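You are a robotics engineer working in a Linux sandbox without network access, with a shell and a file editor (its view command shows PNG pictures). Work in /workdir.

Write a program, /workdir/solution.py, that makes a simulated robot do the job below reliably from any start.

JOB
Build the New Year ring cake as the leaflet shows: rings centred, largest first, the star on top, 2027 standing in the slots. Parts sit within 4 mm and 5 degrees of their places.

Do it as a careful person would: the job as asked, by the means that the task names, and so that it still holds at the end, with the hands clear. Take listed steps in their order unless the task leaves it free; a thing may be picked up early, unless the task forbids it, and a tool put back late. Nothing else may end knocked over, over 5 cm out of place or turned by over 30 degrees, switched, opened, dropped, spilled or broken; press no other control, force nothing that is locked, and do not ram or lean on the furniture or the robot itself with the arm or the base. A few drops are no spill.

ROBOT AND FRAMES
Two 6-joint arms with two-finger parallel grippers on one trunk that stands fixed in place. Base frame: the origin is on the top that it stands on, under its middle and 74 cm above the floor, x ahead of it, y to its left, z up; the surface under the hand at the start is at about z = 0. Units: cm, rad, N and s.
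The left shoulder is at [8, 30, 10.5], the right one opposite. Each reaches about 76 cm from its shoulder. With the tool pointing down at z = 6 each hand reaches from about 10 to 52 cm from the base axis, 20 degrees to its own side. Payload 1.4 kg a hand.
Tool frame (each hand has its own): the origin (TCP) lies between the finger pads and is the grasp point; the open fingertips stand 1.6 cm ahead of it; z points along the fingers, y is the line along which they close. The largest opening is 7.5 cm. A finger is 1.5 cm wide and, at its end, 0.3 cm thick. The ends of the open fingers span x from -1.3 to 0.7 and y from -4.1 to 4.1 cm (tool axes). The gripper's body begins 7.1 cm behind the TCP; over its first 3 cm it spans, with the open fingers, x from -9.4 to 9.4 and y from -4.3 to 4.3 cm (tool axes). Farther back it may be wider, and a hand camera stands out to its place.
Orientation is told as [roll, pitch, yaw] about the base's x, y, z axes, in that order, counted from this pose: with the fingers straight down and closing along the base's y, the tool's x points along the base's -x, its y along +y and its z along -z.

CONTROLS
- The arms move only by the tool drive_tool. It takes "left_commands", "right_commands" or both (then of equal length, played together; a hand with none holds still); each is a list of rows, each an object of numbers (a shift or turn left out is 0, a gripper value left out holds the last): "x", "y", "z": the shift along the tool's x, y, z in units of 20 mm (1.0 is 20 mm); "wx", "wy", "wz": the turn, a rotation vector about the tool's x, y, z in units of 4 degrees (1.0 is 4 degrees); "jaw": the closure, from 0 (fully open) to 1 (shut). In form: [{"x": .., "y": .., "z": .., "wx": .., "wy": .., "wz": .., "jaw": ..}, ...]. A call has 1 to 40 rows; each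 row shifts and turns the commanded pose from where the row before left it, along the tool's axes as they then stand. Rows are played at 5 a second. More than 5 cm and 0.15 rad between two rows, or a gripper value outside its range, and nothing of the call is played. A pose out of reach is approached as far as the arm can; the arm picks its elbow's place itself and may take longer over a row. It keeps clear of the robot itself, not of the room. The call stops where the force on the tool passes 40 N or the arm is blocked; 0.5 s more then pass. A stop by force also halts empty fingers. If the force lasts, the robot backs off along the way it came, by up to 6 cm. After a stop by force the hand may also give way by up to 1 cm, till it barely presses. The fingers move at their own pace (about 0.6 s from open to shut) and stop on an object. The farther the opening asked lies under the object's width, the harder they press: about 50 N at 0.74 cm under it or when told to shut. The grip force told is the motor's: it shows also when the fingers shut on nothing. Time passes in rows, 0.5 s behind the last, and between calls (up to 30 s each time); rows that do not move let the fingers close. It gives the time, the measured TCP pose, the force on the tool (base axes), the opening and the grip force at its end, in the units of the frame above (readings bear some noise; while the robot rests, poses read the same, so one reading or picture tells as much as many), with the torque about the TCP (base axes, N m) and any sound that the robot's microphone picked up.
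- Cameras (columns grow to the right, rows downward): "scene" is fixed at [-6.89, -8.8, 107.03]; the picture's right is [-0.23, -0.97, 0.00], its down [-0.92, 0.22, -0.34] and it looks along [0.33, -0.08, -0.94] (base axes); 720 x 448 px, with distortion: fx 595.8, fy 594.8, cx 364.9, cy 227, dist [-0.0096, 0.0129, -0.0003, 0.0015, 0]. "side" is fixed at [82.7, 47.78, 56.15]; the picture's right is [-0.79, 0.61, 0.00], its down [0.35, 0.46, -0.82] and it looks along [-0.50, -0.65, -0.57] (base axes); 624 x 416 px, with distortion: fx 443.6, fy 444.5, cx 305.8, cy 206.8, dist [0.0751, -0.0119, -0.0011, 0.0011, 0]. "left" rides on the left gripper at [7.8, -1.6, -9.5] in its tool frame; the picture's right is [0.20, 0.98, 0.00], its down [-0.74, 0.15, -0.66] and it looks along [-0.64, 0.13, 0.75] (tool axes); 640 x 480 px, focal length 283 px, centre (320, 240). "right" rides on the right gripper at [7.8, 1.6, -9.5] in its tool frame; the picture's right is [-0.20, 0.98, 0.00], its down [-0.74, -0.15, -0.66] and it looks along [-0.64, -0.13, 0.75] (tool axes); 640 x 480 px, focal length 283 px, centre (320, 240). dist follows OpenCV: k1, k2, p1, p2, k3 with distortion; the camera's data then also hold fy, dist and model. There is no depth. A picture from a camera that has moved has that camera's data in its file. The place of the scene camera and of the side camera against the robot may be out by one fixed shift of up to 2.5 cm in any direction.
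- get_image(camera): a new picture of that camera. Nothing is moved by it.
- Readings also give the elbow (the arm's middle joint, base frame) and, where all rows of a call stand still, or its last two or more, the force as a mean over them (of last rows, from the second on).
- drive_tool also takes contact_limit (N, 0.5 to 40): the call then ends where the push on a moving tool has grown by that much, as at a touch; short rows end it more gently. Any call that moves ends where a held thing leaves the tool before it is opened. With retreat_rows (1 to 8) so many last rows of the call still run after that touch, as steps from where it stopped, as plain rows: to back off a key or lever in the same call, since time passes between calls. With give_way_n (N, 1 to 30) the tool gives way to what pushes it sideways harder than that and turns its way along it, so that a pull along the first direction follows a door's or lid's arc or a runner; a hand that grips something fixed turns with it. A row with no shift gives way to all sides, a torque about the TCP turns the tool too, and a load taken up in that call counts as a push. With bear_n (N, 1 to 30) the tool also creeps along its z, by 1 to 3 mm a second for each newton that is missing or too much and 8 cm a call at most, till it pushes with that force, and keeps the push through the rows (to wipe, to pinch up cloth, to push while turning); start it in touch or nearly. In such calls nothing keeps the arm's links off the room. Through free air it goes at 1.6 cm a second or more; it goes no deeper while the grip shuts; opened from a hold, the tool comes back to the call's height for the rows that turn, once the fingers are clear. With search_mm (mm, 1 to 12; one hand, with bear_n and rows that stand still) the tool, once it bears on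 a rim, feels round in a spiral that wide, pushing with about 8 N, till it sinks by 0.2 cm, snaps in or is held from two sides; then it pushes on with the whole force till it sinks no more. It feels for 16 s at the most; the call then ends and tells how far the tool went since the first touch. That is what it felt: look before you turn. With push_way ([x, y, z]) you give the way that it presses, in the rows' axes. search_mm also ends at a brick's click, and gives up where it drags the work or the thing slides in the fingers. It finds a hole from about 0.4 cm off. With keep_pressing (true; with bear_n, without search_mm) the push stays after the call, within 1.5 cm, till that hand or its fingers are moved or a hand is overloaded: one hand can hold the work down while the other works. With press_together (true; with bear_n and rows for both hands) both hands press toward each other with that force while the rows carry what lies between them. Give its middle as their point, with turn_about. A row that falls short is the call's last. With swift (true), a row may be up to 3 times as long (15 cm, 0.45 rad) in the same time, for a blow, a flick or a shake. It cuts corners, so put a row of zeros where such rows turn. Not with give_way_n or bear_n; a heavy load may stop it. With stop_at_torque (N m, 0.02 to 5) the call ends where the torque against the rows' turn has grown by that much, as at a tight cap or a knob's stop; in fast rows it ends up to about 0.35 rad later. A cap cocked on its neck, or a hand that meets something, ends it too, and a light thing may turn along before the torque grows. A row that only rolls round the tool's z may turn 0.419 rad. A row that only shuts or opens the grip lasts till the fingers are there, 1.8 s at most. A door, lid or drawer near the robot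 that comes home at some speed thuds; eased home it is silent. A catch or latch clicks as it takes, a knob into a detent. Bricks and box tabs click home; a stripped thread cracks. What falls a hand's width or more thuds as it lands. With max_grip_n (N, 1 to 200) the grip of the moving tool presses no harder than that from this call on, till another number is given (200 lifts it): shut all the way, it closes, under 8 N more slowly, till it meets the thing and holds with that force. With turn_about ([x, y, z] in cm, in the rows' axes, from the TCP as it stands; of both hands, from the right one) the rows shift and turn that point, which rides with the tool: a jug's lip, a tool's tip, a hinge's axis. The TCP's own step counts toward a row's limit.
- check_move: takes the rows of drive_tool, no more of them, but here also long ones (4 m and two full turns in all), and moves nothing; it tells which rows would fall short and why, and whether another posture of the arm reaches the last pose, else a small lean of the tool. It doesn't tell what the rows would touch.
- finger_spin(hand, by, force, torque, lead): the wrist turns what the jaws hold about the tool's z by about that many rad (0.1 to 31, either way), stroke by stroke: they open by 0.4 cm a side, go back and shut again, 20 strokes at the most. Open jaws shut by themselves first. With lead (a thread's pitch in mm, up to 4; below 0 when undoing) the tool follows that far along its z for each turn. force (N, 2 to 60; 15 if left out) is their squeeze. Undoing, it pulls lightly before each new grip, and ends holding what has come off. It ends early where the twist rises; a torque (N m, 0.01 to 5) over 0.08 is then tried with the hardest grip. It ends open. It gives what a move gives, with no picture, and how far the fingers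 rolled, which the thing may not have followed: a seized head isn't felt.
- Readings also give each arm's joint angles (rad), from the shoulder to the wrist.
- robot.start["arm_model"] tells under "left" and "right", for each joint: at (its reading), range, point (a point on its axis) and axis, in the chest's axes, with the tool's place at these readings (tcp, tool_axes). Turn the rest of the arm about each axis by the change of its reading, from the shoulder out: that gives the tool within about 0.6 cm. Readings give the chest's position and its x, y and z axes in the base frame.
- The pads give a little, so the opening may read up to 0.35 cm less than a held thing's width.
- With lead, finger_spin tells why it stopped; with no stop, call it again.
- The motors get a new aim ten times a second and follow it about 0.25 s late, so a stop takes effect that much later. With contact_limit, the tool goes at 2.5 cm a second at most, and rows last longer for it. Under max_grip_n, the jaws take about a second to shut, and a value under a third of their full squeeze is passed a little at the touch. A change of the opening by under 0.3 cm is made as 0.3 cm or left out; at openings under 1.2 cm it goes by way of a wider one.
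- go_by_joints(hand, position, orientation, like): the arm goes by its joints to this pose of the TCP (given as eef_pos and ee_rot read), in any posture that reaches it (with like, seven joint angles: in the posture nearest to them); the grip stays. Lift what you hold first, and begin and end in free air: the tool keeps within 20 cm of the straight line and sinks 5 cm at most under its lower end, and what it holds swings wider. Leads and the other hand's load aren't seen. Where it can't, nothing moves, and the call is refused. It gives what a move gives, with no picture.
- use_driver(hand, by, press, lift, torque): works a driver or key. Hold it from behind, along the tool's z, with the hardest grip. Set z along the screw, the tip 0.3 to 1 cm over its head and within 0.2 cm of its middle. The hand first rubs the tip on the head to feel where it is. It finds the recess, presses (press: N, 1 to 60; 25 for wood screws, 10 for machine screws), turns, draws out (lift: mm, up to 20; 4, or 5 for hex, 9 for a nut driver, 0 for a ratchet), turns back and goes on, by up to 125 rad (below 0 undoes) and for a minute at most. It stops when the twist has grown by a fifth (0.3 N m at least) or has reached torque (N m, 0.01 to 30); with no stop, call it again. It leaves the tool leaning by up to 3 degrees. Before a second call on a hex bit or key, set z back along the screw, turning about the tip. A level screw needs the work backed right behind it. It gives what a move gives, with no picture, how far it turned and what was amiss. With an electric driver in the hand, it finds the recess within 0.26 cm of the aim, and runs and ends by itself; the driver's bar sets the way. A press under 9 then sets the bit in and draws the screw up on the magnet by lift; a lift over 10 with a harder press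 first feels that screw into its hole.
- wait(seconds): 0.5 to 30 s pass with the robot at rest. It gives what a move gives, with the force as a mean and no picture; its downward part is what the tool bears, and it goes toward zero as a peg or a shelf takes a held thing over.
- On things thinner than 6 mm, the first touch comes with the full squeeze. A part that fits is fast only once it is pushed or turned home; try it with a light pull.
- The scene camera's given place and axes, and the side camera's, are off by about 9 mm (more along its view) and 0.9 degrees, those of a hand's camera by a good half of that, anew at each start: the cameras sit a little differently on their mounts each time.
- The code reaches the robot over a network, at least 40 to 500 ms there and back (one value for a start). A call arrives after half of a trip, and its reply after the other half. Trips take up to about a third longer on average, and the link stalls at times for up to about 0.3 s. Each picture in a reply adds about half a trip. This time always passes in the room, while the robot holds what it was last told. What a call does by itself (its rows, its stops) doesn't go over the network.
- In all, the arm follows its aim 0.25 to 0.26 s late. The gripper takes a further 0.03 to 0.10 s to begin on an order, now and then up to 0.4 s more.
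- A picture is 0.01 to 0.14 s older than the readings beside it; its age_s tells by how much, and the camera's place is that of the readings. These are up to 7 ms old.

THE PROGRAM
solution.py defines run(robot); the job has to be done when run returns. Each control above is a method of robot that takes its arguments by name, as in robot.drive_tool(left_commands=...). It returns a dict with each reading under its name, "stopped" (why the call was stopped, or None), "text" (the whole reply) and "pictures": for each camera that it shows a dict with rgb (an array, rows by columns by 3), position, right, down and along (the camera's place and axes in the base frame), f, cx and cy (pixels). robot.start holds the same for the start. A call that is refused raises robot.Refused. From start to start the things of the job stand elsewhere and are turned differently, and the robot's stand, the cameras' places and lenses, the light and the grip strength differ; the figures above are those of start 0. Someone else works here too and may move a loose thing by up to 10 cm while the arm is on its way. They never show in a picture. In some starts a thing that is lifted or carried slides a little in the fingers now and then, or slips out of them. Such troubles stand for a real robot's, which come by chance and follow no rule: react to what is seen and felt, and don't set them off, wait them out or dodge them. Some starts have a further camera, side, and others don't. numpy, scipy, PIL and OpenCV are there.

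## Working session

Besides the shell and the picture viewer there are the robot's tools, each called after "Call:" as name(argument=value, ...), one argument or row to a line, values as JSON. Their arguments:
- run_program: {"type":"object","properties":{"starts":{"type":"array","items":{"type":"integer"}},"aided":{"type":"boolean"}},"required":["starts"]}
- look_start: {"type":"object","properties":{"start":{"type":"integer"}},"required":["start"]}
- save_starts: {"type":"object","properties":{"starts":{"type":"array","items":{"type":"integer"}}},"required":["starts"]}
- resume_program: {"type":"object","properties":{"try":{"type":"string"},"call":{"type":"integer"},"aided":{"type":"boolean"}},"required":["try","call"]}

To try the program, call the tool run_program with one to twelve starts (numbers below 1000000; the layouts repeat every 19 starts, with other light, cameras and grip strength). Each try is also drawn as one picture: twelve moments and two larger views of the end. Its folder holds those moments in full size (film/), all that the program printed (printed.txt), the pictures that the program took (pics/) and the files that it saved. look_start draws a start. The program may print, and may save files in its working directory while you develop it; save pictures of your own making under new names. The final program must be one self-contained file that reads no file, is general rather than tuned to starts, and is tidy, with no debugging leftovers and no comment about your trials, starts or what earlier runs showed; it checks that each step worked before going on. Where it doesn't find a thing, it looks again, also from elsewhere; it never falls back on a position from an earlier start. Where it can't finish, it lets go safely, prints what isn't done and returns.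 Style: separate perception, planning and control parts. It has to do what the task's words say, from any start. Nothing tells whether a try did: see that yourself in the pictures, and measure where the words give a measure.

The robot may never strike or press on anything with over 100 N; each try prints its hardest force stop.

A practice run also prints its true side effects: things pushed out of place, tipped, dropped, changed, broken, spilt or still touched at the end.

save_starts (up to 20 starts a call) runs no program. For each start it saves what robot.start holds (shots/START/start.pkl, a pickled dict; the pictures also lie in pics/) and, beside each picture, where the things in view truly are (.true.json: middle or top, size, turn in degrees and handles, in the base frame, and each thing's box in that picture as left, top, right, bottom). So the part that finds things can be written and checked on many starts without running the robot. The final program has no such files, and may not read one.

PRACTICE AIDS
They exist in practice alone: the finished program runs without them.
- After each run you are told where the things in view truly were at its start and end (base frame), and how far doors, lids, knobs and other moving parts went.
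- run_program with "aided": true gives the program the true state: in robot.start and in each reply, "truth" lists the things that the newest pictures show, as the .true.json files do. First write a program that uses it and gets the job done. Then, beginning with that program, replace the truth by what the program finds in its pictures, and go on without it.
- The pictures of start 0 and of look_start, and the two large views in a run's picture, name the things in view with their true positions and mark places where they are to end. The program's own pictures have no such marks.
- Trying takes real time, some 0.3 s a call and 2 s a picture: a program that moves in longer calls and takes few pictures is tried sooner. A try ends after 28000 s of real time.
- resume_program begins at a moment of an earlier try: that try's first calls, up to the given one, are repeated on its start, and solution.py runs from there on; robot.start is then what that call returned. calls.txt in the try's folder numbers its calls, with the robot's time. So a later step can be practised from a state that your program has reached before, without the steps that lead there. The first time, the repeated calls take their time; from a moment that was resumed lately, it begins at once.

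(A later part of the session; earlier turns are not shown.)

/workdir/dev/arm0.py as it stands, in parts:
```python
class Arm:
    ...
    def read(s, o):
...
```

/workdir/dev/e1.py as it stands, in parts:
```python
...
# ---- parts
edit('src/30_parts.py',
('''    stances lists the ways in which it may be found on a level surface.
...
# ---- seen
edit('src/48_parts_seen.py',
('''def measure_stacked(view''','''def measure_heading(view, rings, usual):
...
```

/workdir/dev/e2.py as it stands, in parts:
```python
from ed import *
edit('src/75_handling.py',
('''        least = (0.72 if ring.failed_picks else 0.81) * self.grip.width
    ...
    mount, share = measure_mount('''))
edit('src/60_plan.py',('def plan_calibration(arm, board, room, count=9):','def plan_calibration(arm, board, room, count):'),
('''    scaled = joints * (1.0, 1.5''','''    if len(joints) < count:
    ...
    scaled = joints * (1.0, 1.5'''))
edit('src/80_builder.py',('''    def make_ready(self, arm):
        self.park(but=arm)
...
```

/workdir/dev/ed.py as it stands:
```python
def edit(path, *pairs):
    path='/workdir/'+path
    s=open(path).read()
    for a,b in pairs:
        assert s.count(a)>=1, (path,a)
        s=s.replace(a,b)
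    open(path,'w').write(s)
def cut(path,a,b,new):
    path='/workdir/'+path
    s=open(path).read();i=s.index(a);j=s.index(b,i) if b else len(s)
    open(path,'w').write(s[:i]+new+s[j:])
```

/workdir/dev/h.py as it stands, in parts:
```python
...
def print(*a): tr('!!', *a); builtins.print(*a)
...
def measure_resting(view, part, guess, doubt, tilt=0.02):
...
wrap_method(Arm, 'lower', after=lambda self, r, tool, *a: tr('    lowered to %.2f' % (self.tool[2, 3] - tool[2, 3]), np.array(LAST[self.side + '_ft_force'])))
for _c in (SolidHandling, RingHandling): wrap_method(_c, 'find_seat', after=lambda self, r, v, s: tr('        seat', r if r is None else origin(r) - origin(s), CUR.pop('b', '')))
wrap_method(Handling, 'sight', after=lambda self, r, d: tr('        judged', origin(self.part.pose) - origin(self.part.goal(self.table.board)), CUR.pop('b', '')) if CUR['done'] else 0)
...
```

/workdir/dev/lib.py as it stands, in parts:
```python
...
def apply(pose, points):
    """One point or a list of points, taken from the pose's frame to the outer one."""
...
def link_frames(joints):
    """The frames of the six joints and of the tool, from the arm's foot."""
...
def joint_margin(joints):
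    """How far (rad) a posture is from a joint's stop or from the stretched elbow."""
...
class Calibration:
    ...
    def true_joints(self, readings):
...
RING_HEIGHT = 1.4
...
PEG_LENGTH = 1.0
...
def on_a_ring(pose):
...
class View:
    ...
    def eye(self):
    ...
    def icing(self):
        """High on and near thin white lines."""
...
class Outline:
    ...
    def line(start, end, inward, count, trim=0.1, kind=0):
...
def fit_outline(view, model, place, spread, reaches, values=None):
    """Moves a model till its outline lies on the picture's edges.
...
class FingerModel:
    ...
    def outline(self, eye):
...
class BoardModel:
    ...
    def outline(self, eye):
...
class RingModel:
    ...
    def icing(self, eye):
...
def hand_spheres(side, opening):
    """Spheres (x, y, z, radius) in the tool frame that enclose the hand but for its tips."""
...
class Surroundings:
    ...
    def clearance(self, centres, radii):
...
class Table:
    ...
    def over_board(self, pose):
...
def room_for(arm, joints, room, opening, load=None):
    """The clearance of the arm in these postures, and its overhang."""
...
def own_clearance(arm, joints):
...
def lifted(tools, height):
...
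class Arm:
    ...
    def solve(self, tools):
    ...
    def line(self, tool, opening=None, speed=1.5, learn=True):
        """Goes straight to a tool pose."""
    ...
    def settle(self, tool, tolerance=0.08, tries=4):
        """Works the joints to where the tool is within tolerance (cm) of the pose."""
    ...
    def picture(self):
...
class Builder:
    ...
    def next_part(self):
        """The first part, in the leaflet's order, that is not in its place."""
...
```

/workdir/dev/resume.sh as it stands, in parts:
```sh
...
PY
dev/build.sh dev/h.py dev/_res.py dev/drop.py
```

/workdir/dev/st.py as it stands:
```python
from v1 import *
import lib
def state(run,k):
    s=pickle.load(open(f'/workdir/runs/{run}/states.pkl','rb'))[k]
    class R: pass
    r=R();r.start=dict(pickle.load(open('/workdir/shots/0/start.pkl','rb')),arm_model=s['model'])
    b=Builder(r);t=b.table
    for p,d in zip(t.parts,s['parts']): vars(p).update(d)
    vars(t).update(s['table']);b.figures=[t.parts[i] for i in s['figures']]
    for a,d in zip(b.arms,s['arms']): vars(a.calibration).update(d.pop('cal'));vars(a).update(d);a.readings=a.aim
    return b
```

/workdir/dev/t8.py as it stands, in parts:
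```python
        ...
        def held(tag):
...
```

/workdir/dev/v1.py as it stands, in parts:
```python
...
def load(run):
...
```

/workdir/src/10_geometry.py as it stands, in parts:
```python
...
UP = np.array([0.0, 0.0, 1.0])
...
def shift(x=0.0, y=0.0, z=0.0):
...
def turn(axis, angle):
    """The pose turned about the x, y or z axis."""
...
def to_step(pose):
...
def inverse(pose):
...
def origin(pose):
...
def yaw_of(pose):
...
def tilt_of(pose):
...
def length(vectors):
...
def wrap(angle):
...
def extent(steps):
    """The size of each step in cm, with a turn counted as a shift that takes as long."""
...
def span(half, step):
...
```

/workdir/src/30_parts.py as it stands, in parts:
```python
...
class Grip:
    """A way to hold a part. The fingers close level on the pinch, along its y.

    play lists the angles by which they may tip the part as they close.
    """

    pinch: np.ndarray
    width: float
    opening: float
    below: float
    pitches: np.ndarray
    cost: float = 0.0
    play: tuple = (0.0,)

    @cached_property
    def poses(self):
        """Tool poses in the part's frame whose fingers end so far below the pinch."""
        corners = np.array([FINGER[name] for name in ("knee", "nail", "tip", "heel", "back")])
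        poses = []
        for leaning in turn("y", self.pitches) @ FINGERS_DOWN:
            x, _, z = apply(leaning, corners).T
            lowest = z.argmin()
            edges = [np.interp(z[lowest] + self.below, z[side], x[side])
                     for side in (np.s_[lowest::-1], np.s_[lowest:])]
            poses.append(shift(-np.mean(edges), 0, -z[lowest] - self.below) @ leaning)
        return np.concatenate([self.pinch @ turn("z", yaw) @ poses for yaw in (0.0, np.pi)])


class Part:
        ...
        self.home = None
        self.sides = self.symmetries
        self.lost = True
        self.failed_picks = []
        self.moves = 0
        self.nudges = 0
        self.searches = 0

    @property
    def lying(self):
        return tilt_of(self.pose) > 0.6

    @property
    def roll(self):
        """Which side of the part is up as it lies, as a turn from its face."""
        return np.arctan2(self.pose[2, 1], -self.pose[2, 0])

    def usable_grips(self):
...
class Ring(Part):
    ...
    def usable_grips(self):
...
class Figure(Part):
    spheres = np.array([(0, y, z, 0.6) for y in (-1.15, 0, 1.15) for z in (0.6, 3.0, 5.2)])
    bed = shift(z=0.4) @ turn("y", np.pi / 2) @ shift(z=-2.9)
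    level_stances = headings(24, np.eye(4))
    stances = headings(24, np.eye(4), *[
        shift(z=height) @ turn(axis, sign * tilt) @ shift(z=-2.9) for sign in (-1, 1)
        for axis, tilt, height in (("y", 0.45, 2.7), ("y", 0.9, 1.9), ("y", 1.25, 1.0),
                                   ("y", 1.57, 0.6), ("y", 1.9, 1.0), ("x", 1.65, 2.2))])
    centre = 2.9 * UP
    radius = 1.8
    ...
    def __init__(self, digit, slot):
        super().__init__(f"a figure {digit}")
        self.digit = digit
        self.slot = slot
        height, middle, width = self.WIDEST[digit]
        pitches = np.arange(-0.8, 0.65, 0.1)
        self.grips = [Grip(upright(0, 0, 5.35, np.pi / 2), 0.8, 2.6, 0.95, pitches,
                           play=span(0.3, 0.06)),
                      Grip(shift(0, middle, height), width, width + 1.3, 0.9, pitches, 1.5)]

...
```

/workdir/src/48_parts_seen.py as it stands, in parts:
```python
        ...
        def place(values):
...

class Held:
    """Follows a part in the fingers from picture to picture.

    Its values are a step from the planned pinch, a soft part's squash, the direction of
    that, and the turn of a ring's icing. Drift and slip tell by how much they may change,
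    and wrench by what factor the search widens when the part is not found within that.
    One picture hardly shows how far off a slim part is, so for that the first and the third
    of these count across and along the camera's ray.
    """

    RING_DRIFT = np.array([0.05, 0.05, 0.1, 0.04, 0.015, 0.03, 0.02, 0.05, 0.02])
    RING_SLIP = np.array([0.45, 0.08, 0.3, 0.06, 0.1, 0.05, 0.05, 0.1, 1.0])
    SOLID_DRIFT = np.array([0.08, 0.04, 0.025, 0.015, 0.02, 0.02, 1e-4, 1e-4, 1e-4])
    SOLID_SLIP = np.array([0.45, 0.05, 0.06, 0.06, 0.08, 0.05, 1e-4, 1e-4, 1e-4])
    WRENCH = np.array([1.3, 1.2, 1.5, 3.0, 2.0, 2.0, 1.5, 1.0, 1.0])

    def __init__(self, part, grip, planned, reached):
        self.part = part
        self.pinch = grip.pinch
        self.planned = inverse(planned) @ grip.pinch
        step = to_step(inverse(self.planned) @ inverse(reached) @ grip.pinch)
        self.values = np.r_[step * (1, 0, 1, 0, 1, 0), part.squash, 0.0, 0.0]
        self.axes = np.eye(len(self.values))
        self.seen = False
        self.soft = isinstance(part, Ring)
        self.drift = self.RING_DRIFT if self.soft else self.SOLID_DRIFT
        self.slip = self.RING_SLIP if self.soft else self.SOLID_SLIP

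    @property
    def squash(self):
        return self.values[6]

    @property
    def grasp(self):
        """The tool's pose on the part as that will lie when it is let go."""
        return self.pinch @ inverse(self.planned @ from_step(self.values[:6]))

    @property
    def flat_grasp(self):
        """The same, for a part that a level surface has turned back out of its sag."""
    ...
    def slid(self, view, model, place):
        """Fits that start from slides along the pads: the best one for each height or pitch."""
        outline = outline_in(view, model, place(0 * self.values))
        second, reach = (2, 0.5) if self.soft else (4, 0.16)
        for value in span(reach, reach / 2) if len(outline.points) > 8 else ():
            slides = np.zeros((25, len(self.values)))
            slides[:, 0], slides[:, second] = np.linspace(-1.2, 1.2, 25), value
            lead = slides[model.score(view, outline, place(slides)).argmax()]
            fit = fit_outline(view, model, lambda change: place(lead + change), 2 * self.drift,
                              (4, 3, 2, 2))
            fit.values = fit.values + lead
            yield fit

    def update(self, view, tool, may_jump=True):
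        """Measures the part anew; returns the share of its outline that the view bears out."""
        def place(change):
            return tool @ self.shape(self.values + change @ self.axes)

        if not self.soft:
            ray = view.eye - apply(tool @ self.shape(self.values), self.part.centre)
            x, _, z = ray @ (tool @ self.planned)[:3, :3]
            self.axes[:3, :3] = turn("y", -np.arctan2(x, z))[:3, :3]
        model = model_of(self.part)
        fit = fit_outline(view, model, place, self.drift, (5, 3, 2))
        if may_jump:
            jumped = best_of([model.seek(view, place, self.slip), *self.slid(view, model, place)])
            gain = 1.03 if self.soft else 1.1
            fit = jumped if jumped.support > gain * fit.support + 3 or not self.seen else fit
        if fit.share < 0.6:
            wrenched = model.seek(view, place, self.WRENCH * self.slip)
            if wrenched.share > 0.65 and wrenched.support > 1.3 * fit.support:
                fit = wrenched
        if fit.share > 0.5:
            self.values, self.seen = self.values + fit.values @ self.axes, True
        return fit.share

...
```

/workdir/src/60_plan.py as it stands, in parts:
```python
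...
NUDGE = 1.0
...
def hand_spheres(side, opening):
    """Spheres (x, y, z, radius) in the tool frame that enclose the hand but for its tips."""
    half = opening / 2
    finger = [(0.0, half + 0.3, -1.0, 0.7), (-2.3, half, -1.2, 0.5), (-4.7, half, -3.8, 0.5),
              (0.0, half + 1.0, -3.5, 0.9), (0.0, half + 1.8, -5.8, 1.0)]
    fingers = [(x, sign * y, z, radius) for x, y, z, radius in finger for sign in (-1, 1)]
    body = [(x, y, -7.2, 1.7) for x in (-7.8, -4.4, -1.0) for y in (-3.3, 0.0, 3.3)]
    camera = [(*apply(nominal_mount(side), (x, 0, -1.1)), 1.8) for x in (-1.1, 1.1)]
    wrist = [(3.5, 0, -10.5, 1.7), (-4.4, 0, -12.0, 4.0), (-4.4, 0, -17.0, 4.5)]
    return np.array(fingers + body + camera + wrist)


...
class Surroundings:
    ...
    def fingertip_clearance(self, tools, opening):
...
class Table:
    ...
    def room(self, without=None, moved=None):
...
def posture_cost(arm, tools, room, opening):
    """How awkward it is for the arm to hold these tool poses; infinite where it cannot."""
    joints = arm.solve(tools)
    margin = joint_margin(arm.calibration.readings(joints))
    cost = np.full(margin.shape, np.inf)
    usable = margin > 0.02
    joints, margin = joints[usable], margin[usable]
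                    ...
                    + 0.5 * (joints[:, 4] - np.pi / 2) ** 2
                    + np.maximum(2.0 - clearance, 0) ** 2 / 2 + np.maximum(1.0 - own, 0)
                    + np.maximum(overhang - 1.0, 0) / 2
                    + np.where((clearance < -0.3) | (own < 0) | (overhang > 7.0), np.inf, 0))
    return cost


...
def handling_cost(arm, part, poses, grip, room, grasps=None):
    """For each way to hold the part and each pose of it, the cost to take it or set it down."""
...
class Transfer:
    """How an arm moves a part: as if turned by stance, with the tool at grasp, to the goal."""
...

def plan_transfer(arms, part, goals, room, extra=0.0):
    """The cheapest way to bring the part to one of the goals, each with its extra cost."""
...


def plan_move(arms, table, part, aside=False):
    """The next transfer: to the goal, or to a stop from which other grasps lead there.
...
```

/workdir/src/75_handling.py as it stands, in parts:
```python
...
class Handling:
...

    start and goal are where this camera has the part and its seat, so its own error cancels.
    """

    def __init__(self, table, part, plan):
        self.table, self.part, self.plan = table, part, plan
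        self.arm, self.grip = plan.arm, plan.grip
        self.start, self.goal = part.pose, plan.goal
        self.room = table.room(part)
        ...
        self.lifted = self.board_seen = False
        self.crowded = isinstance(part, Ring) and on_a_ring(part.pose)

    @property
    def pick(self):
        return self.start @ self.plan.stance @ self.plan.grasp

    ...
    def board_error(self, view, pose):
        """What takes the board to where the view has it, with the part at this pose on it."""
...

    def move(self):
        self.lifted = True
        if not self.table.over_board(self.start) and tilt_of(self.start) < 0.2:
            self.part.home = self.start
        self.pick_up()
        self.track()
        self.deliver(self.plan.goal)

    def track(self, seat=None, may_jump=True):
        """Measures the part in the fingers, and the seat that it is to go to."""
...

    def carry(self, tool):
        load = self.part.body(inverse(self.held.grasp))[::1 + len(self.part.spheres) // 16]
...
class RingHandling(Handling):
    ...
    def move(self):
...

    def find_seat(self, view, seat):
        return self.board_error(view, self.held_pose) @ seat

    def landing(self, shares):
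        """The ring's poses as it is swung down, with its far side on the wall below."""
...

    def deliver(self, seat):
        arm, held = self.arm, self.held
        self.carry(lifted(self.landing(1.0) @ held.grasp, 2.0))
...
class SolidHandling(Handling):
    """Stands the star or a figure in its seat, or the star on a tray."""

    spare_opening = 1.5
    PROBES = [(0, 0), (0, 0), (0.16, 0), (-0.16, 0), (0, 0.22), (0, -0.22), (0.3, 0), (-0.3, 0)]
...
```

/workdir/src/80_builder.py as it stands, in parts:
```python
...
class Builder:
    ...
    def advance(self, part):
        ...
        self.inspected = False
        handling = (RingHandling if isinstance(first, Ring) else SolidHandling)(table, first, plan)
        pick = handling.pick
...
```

```bash
cd /workdir; cat > /tmp/e.py <<'E'
import sys; sys.path.insert(0,'dev')
from ed import *
edit('src/30_parts.py',
("""    play: tuple = (0.0,)

""","""    play: tuple = (0.0,)

    @property
    def flat(self):
        \"\"\"Whether the pads lie on the two faces of a plate.\"\"\"
        return self.width < 1.0

    def widened(self, tip):
        \"\"\"The grip, open enough to pass over a part that it will tip by this angle.\"\"\"
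        return replace(self, opening=self.opening + 2 * abs(np.sin(tip)) * self.pinch[2, 3])

"""),
("play=span(0.3, 0.06)),","play=(0.0, 0.1, -0.1, 0.2, -0.2, 0.3, -0.3, 0.42, -0.42)),"),
("spheres = np.array([(0, y, z, 0.6) for y in (-1.15, 0, 1.15) for z in (0.6, 3.0, 5.2)])",
 "spheres = np.array([(0, y, z, 0.7) for y in (-1.2, 0, 1.2) for z in (0.7, 3.0, 5.3)])"))
edit('src/60_plan.py',
("""              (0.0, half + 1.0, -3.5, 0.9), (0.0, half + 1.8, -5.8, 1.0)]""",
"""              (0.0, half + 1.0, -3.5, 0.9), (0.0, half + 1.8, -5.8, 1.0),
              (-6.4, half + 0.3, -4.9, 0.6), (-8.0, half + 1.0, -6.2, 1.2)]"""),
("""                    + np.maximum(2.0 - clearance, 0) ** 2 / 2 + np.maximum(1.0 - own, 0)
""","""                    + np.maximum(2.0 - clearance, 0) ** 2 / 2 + 10 * np.maximum(0.5 - clearance, 0)
                    + np.maximum(1.0 - own, 0)
"""))
cut('src/60_plan.py','def plan_transfer(','def plan_move(','''def taking_cost(arm, part, starts, grip, room):
    """As handling_cost, with the room for the fingertips and the picks that failed before."""
    picks = starts @ grip.poses[:, None]
    cost = (handling_cost(arm, part, starts, grip, room)
            + 20 * np.maximum(0.3 - room.fingertip_clearance(picks, grip.opening), 0))
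    for failed in part.failed_picks:
        cost += 1.5 * np.exp(-(extent(to_step(inverse(failed) @ picks)) / 6) ** 2)
    return cost


def plan_transfer(arms, part, goals, room, extra=0.0):
    """The cheapest way to bring the part to one of the goals, each with its extra cost."""
    def wrist_rolls(poses):
        return np.nan_to_num(arm.solve(poses @ grip.poses[:, None]))[..., 5]

    plans = []
    nearby = (length(origin(goals) - origin(part.pose)) < NUDGE) * isinstance(part, Ring)
    for arm, grip in itertools.product(arms, part.usable_grips()):
        put = handling_cost(arm, part, goals, grip, room) + extra + grip.cost + arm.handicap
        for tip in grip.play:
            if any(plan.cost < put.min() + 4 * abs(tip) for plan in plans):
                continue
            stances, wide = part.sides @ turn("y", tip), grip.widened(tip)
            starts = part.pose @ stances
            take = (taking_cost(arm, part, starts, wide, room) + 4 * abs(tip)
                    + 8 * np.maximum(tilt_of(starts) - tilt_of(part.pose), 0))
            turning = ((0.05 + 50 * nearby) * wrap(yaw_of(starts)[:, None] - yaw_of(goals)) ** 2
                       + part.swing * (wrist_rolls(starts)[..., None]
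                                       - wrist_rolls(goals)[:, None]) ** 2)
            cost = take[..., None] + put[:, None] + turning
            grasp, start, goal = np.unravel_index(cost.argmin(), cost.shape)
            plans.append(Transfer(arm, wide, grip.poses[grasp], stances[start], goals[goal],
                                  cost.min()))
    return min(plans, key=lambda plan: plan.cost)


''')
cut('src/48_parts_seen.py','class Held:','    @property\n    def squash','''class Held:
    """Follows a part in the fingers from picture to picture.

    Its values are a step from the planned pinch, a soft part's squash, the direction of
    that, and the turn of a ring's icing. Drift and slip tell by how much they may change,
    and wrench by what factor the search widens when the part is not found within that.
    One picture hardly shows how far off a slim part is, so for that the first and the third
    of these count across and along the camera's ray.
    """

    RING = np.array([[0.05, 0.05, 0.1, 0.04, 0.015, 0.03, 0.02, 0.05, 0.02],
                     [0.45, 0.08, 0.3, 0.06, 0.1, 0.05, 0.05, 0.1, 1.0]])
    BY_EDGES = np.array([[0.08, 0.04, 0.025, 0.015, 0.02, 0.02, 1e-4, 1e-4, 1e-4],
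                         [0.45, 0.05, 0.06, 0.06, 0.08, 0.05, 1e-4, 1e-4, 1e-4]])
    BY_FACES = np.array([[0.08, 0.06, 0.025, 0.015, 0.01, 0.008, 1e-4, 1e-4, 1e-4],
                         [0.45, 0.06, 0.06, 0.015, 0.02, 0.008, 1e-4, 1e-4, 1e-4]])
    WRENCH = np.array([1.3, 1.2, 1.5, 3.0, 2.0, 2.0, 1.5, 1.0, 1.0])
    ALONG_PADS = np.array([1, 0, 1, 0, 1, 0, 1, 1, 1])

    def __init__(self, part, grip, planned, reached):
        self.part = part
        self.pinch = grip.pinch
        self.planned = inverse(planned) @ grip.pinch
        step = to_step(inverse(self.planned) @ inverse(reached) @ grip.pinch)
        self.values = np.r_[step, part.squash, 0.0, 0.0] * self.ALONG_PADS
        self.axes = np.eye(len(self.values))
        self.seen = False
        self.soft, self.flat = isinstance(part, Ring), grip.flat
        self.drift, self.slip = (self.RING if self.soft else
                                 self.BY_FACES if self.flat else self.BY_EDGES)

''')
edit('src/48_parts_seen.py',
("""        second, reach = (2, 0.5) if self.soft else (4, 0.16)
        for value in span(reach, reach / 2) if len(outline.points) > 8 else ():
""","""        second, values = (2, span(0.5, 0.25)) if self.soft else (4, span(0.16, 0.08))
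        for value in () if len(outline.points) < 9 else (0.0,) if self.flat else values:
"""),
("""            fit = fit_outline(view, model, lambda change: place(lead + change), 2 * self.drift,
                              (4, 3, 2, 2))""","""            fit = fit_outline(view, model, lambda change: place(lead + change),
                              np.minimum(2 * self.drift, self.slip), (4, 3, 2, 2))"""),
("""        if not self.soft:
            ray = view.eye""","""        if self.flat:
            self.values = self.values * self.ALONG_PADS
        if not self.soft:
            ray = view.eye"""))
E
python3 /tmp/e.py; sed -n 1,30p src/10_geometry.py
```

```text
"""Builds the New Year ring cake: ten rings, largest first, the star, then 2027.

Lengths are in cm and angles in rad. A pose is a 4 x 4 matrix; most functions also take
stacks of poses. The file has five parts: geometry, models, perception, planning, control.
"""
import copy
import itertools
from dataclasses import dataclass
from functools import cache, cached_property

import cv2
import numpy as np
from scipy.optimize import least_squares
from scipy.spatial import ConvexHull
from scipy.spatial.transform import Rotation

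# ======================================================================================
# Geometry
# ======================================================================================

UP = np.array([0.0, 0.0, 1.0])
FINGERS_DOWN = np.diag([-1.0, 1.0, -1.0, 1.0])


def shift(x=0.0, y=0.0, z=0.0):
    x, y, z = np.broadcast_arrays(x, y, z)
    pose = np.tile(np.eye(4), x.shape + (1, 1))
    pose[..., :3, 3] = np.stack([x, y, z], -1)
    return pose
```

```bash
cd /workdir; cat > /tmp/e.py <<'E'
import sys; sys.path.insert(0,'dev')
from ed import *
edit('src/10_geometry.py',("from dataclasses import dataclass","from dataclasses import dataclass, replace"))
edit('src/75_handling.py',
("""    start and goal are where this camera has the part and its seat, so its own error cancels.
    \"\"\"

""","""    start and goal are where this camera has the part and its seat, so its own error cancels.
    A part that is seated already and can slide is only pushed into place.
    \"\"\"

    slides = True

"""),
("""        self.crowded = isinstance(part, Ring) and on_a_ring(part.pose)
""","""        self.crowded = isinstance(part, Ring) and on_a_ring(part.pose)
        way = origin(self.goal) - origin(self.start)
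        self.seated = (self.slides and length(way) < NUDGE and abs(way[2]) < 0.5
                       and tilt_of(self.start) < 0.1)
"""),
("""        self.lifted = True
        if not self.table.over_board(self.start)""","""        self.lifted = True
        if self.seated:
            self.track(self.plan.goal, may_jump=False)
            return self.align(self.plan.goal)
        if not self.table.over_board(self.start)"""),
("""    def move(self):
        if length(origin(self.goal) - origin(self.start)) < NUDGE and tilt_of(self.start) < 0.1:
            self.lifted = True
            self.track(self.plan.goal, may_jump=False)
            self.align(self.plan.goal)
        else:
            super().move()

""",""),
("""    def find_seat(self, view, seat):
        return self.board_error(view, self.held_pose) @ seat

""",""),
("""    def carry(self, tool):""","""    def find_seat(self, view, seat):
        return self.board_error(view, self.held_pose) @ seat

    def carry(self, tool):"""),
('''    """Stands the star or a figure in its seat, or the star on a tray."""

''','''    """Stands a part in its seat, feeling about for that if need be, or sets it on a tray."""

    slides = False
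'''))
cut('src/75_handling.py','''    def find_seat(self, view, seat):
        """The seat as the view has''','    def deliver(self, seat):\n        def tool(height)','')
s=open('/workdir/src/75_handling.py').read().rstrip('\n')+'''


class StarHandling(SolidHandling):
    """Puts the star's peg into the top ring, wherever that is, and then centres the two."""

    slides = True

    def find_seat(self, view, seat):
        top, error = self.table.rings[-1], self.board_error(view, self.held_pose)
        if not self.seated:
            fit = measure_resting(view, top, error @ top.pose, 0.2, 0.005)
            if fit.share > 0.5 and fit.count > 25:
                hole = origin(fit.pose) + (RING_HEIGHT - PEG_LENGTH) * UP
                return shift(*hole - origin(seat)) @ seat
        return error @ seat

    def deliver(self, seat):
        super().deliver(seat)
        if self.table.over_board(seat):
            self.seated = True
            self.track(seat, may_jump=False)
            self.align(seat)

    def align(self, seat):
        """Eases the star off the top ring and draws that along by the peg."""
        arm, height = self.arm, self.arm.tool[2, 3] + 0.25
        for count in range(4):
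            error = to_step(inverse(self.goal) @ self.held_pose)
            if not self.board_seen or length(error[:2]) < 0.15 and abs(error[5]) < 0.04:
                break
            tool = self.goal @ self.held.grasp
            if not count:
                arm.line(lifted(arm.tool, 0.25), learn=False)
            arm.settle(lifted(tool, height - tool[2, 3]), 0.05, 3)
            self.track(seat, may_jump=False)


def handling_for(part):
    return {Ring: RingHandling, Star: StarHandling, Figure: SolidHandling}[type(part)]


'''
open('/workdir/src/75_handling.py','w').write(s)
edit('src/80_builder.py',("(RingHandling if isinstance(first, Ring) else SolidHandling)(table, first, plan)","handling_for(first)(table, first, plan)"))
edit('dev/h.py',("for _c in (SolidHandling, RingHandling):","for _c in (Handling, StarHandling):"))
E
python3 /tmp/e.py; dev/build.sh dev/h.py; cd dev; export OMP_NUM_THREADS=1; python3 p2.py | tail -3;  python3 q1.py 1 2 4 6 10 11 13 14 15 17
```

```text
39 048 261 l re 7 flat 7 old T1 Y3 d0.26 | new T1 Y1 d0.25 s0.73
flat 0 21 [0.59 0.69 0.19 0.57 0.7  0.19 0.78 0.13 0.13]
flat 1 21 [2.29 1.47 0.3  0.94 0.38 0.27 0.71 0.26 0.23]
 1 16.0R2 14.8R2 13.6R2 12.4R1 11.2R1 10.0R4 8.8R0 7.6R1 6.4R1 5.2R1 starR6c0.2 7R0 2R0 0R2o0.8t0.10 2R0 5s
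 2 16.0L3 14.8R3 13.6L1 12.4R3 11.2R2 10.0L1 8.8L1 7.6R2 6.4L1 5.2R2 starL11 starL3 2L0 0L0 2L0 7L0 8s
 4 16.0R2 14.8R3 13.6R2 12.4R1 11.2R1 10.0R5c0.6 8.8R0 7.6R1 6.4R1 5.2R1 starR2 7R0 2R0 0R1o0.1 2R0 5s
 6 16.0R1 14.8R3 13.6R1 12.4R1 11.2R1 10.0R2 8.8R0 7.6R1 6.4R1 5.2R1 starR2 0R1o0.5 7R0 2R1 2R2o0.5t0.10 6s
10 16.0R1 14.8R3 13.6R1 12.4R1 11.2R1 10.0R2 8.8R0 7.6R1 6.4R1 5.2R1 starR2 0R4o0.8t0.20 7R0 2R1 2R3o0.7t0.20 7s
11 16.0L2 14.8R3 13.6L2 12.4R3 11.2R4 10.0L1 8.8L1 7.6R2 6.4L1 5.2L3 starL4fo0.7 2L0 0L1 2L0 7L0 5s
13 16.0R3 14.8R3 13.6R2 12.4R1 11.2R1 10.0R5c0.6 8.8R0 7.6R1 6.4R1 5.2R1 starR2 7R0 2R0 0R3o0.1t0.10 2R0 5s
14 16.0R1 14.8R3 13.6R2 12.4R1 11.2R1 10.0R3 8.8R0 7.6R1 6.4R1 5.2R1 starR2 0R4o0.1t0.20 7R0 2R8o0.5t0.42 2R2o0.3t0.10 10s
15 16.0R1 14.8R2 13.6R1 12.4R1 11.2R1 10.0R2 8.8R0 7.6R0 6.4R1 5.2R1 starR2 0R3o0.3t0.10 7R0 2R6o0.4t0.30 2R1o0.4 8s
17 16.0R2 14.8R2 13.6R2 12.4R1 11.2R1 10.0R3 8.8R0 7.6R1 6.4R1 5.2R1 starR10 starR2 7R0 2R0 0R0 2R0 8s
```

```bash
cd /workdir/dev; cat > o2.py <<'E'
from st import *
b=state('047_start110',11);t=b.table;p=b.next_part();print(p.name,origin(p.pose),tilt_of(p.pose))
plan=plan_move(b.arms,t,p);print(plan.cost,plan.arm.side,to_step(plan.stance),plan.grip.opening,origin(plan.goal))
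b=state('047_start110',5);t=b.table;p=t.figures[1];a=b.arms[1]
L=load('047_start110')
for i in (21,22,23):
    e=L[i];j=a.calibration.true_joints(e['q']);print(i,e['q'],room_for(a,j,t.room(p),.8),own_clearance(a,j),joint_margin(e['q']))
print(e['tool']);print([origin(f)+origin(a.foot) for f in link_frames(j)])
sp=hand_spheres('left',.8);c=apply(e['tool'],sp[:,:3]);cl=t.room(p).clearance(c[:,None],sp[:,3:])
for k in np.argsort(cl)[:4]: print(sp[k],c[k],cl[k])
E
python3 o2.py; python3 v1.py 047_start110 21 23; sed -n 470,490p ../runs/047_start110/calls.txt | tr '\n' ';'; ls ../runs/047_start110/film
```

```text
a figure 2 [ 15.7  -28.     0.99] 0.4034907306312132
inf right [0. 0. 0. 0. 0. 0.] 2.6 [ 25.82 -28.03   1.2 ]
21 [-1.09  0.63  1.54  0.13  2.04  0.4 ] (np.float64(-0.4067918688749599), np.float64(-20.796071964559868)) 22.211359587049515 0.7710617435441134
22 [-1.09  0.61  1.71 -0.24  2.05  0.37] (np.float64(-2.3257952309517425), np.float64(-20.67106985242179)) 23.041046153918497 0.7601446604419868
23 [-1.1   0.64  1.56  0.09  1.99  0.43] (np.float64(-1.253676382378112), np.float64(-20.84949747258009)) 22.383730692408196 0.8179899453651687
[[  0.13   0.99  -0.07  25.81]
 [  0.57  -0.13  -0.81 -22.05]
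 [ -0.81   0.07  -0.58   3.64]
 [  0.     0.     0.     1.  ]]
[array([ 6., 30.,  0.]), array([ 6.93, 28.23, 10.5 ]), array([14.32, 14.1 , 31.54]), array([25.08, -6.49, 21.73]), array([ 27.69, -11.48,  16.92]), array([ 27.69, -11.48,  16.92]), array([ 27.13, -22.4 ,   3.64])]
[  8.73  -0.67 -10.28   1.8 ] [27.02 -8.64  2.55] -1.253676382378112
[  8.28  -2.82 -10.28   1.8 ] [24.83 -8.61  2.76] -1.0404018136221376
[ 0.  -0.7 -1.   0.7] [ 25.19 -21.15   4.18] 2.637447882126315
[ 0.   0.7 -1.   0.7] [ 26.57 -21.33   4.27] 2.73332342715614
470 836.2 s drive_tool;471 837.8 s drive_tool;472 839.4 s drive_tool;473 848.3 s drive_tool;474 852.1 s drive_tool;475 858.4 s drive_tool;476 858.4 s get_image;477 864.3 s drive_tool;478 864.4 s get_image;479 876.4 s drive_tool;480 876.5 s get_image;481 878.8 s drive_tool;482 879.8 s drive_tool;483 880.8 s drive_tool;484 881.7 s drive_tool;485 881.8 s get_image;486 883.6 s drive_tool;487 884.5 s drive_tool;488 885.5 s drive_tool;489 886.5 s drive_tool;490 888.3 s drive_tool;00_633s.png
01_668s.png
02_668s.png
03_717s.png
04_755s.png
05_796s.png
06_796s.png
07_838s.png
08_884s.png
09_932s.png
10_932s.png
11_976s.png
```

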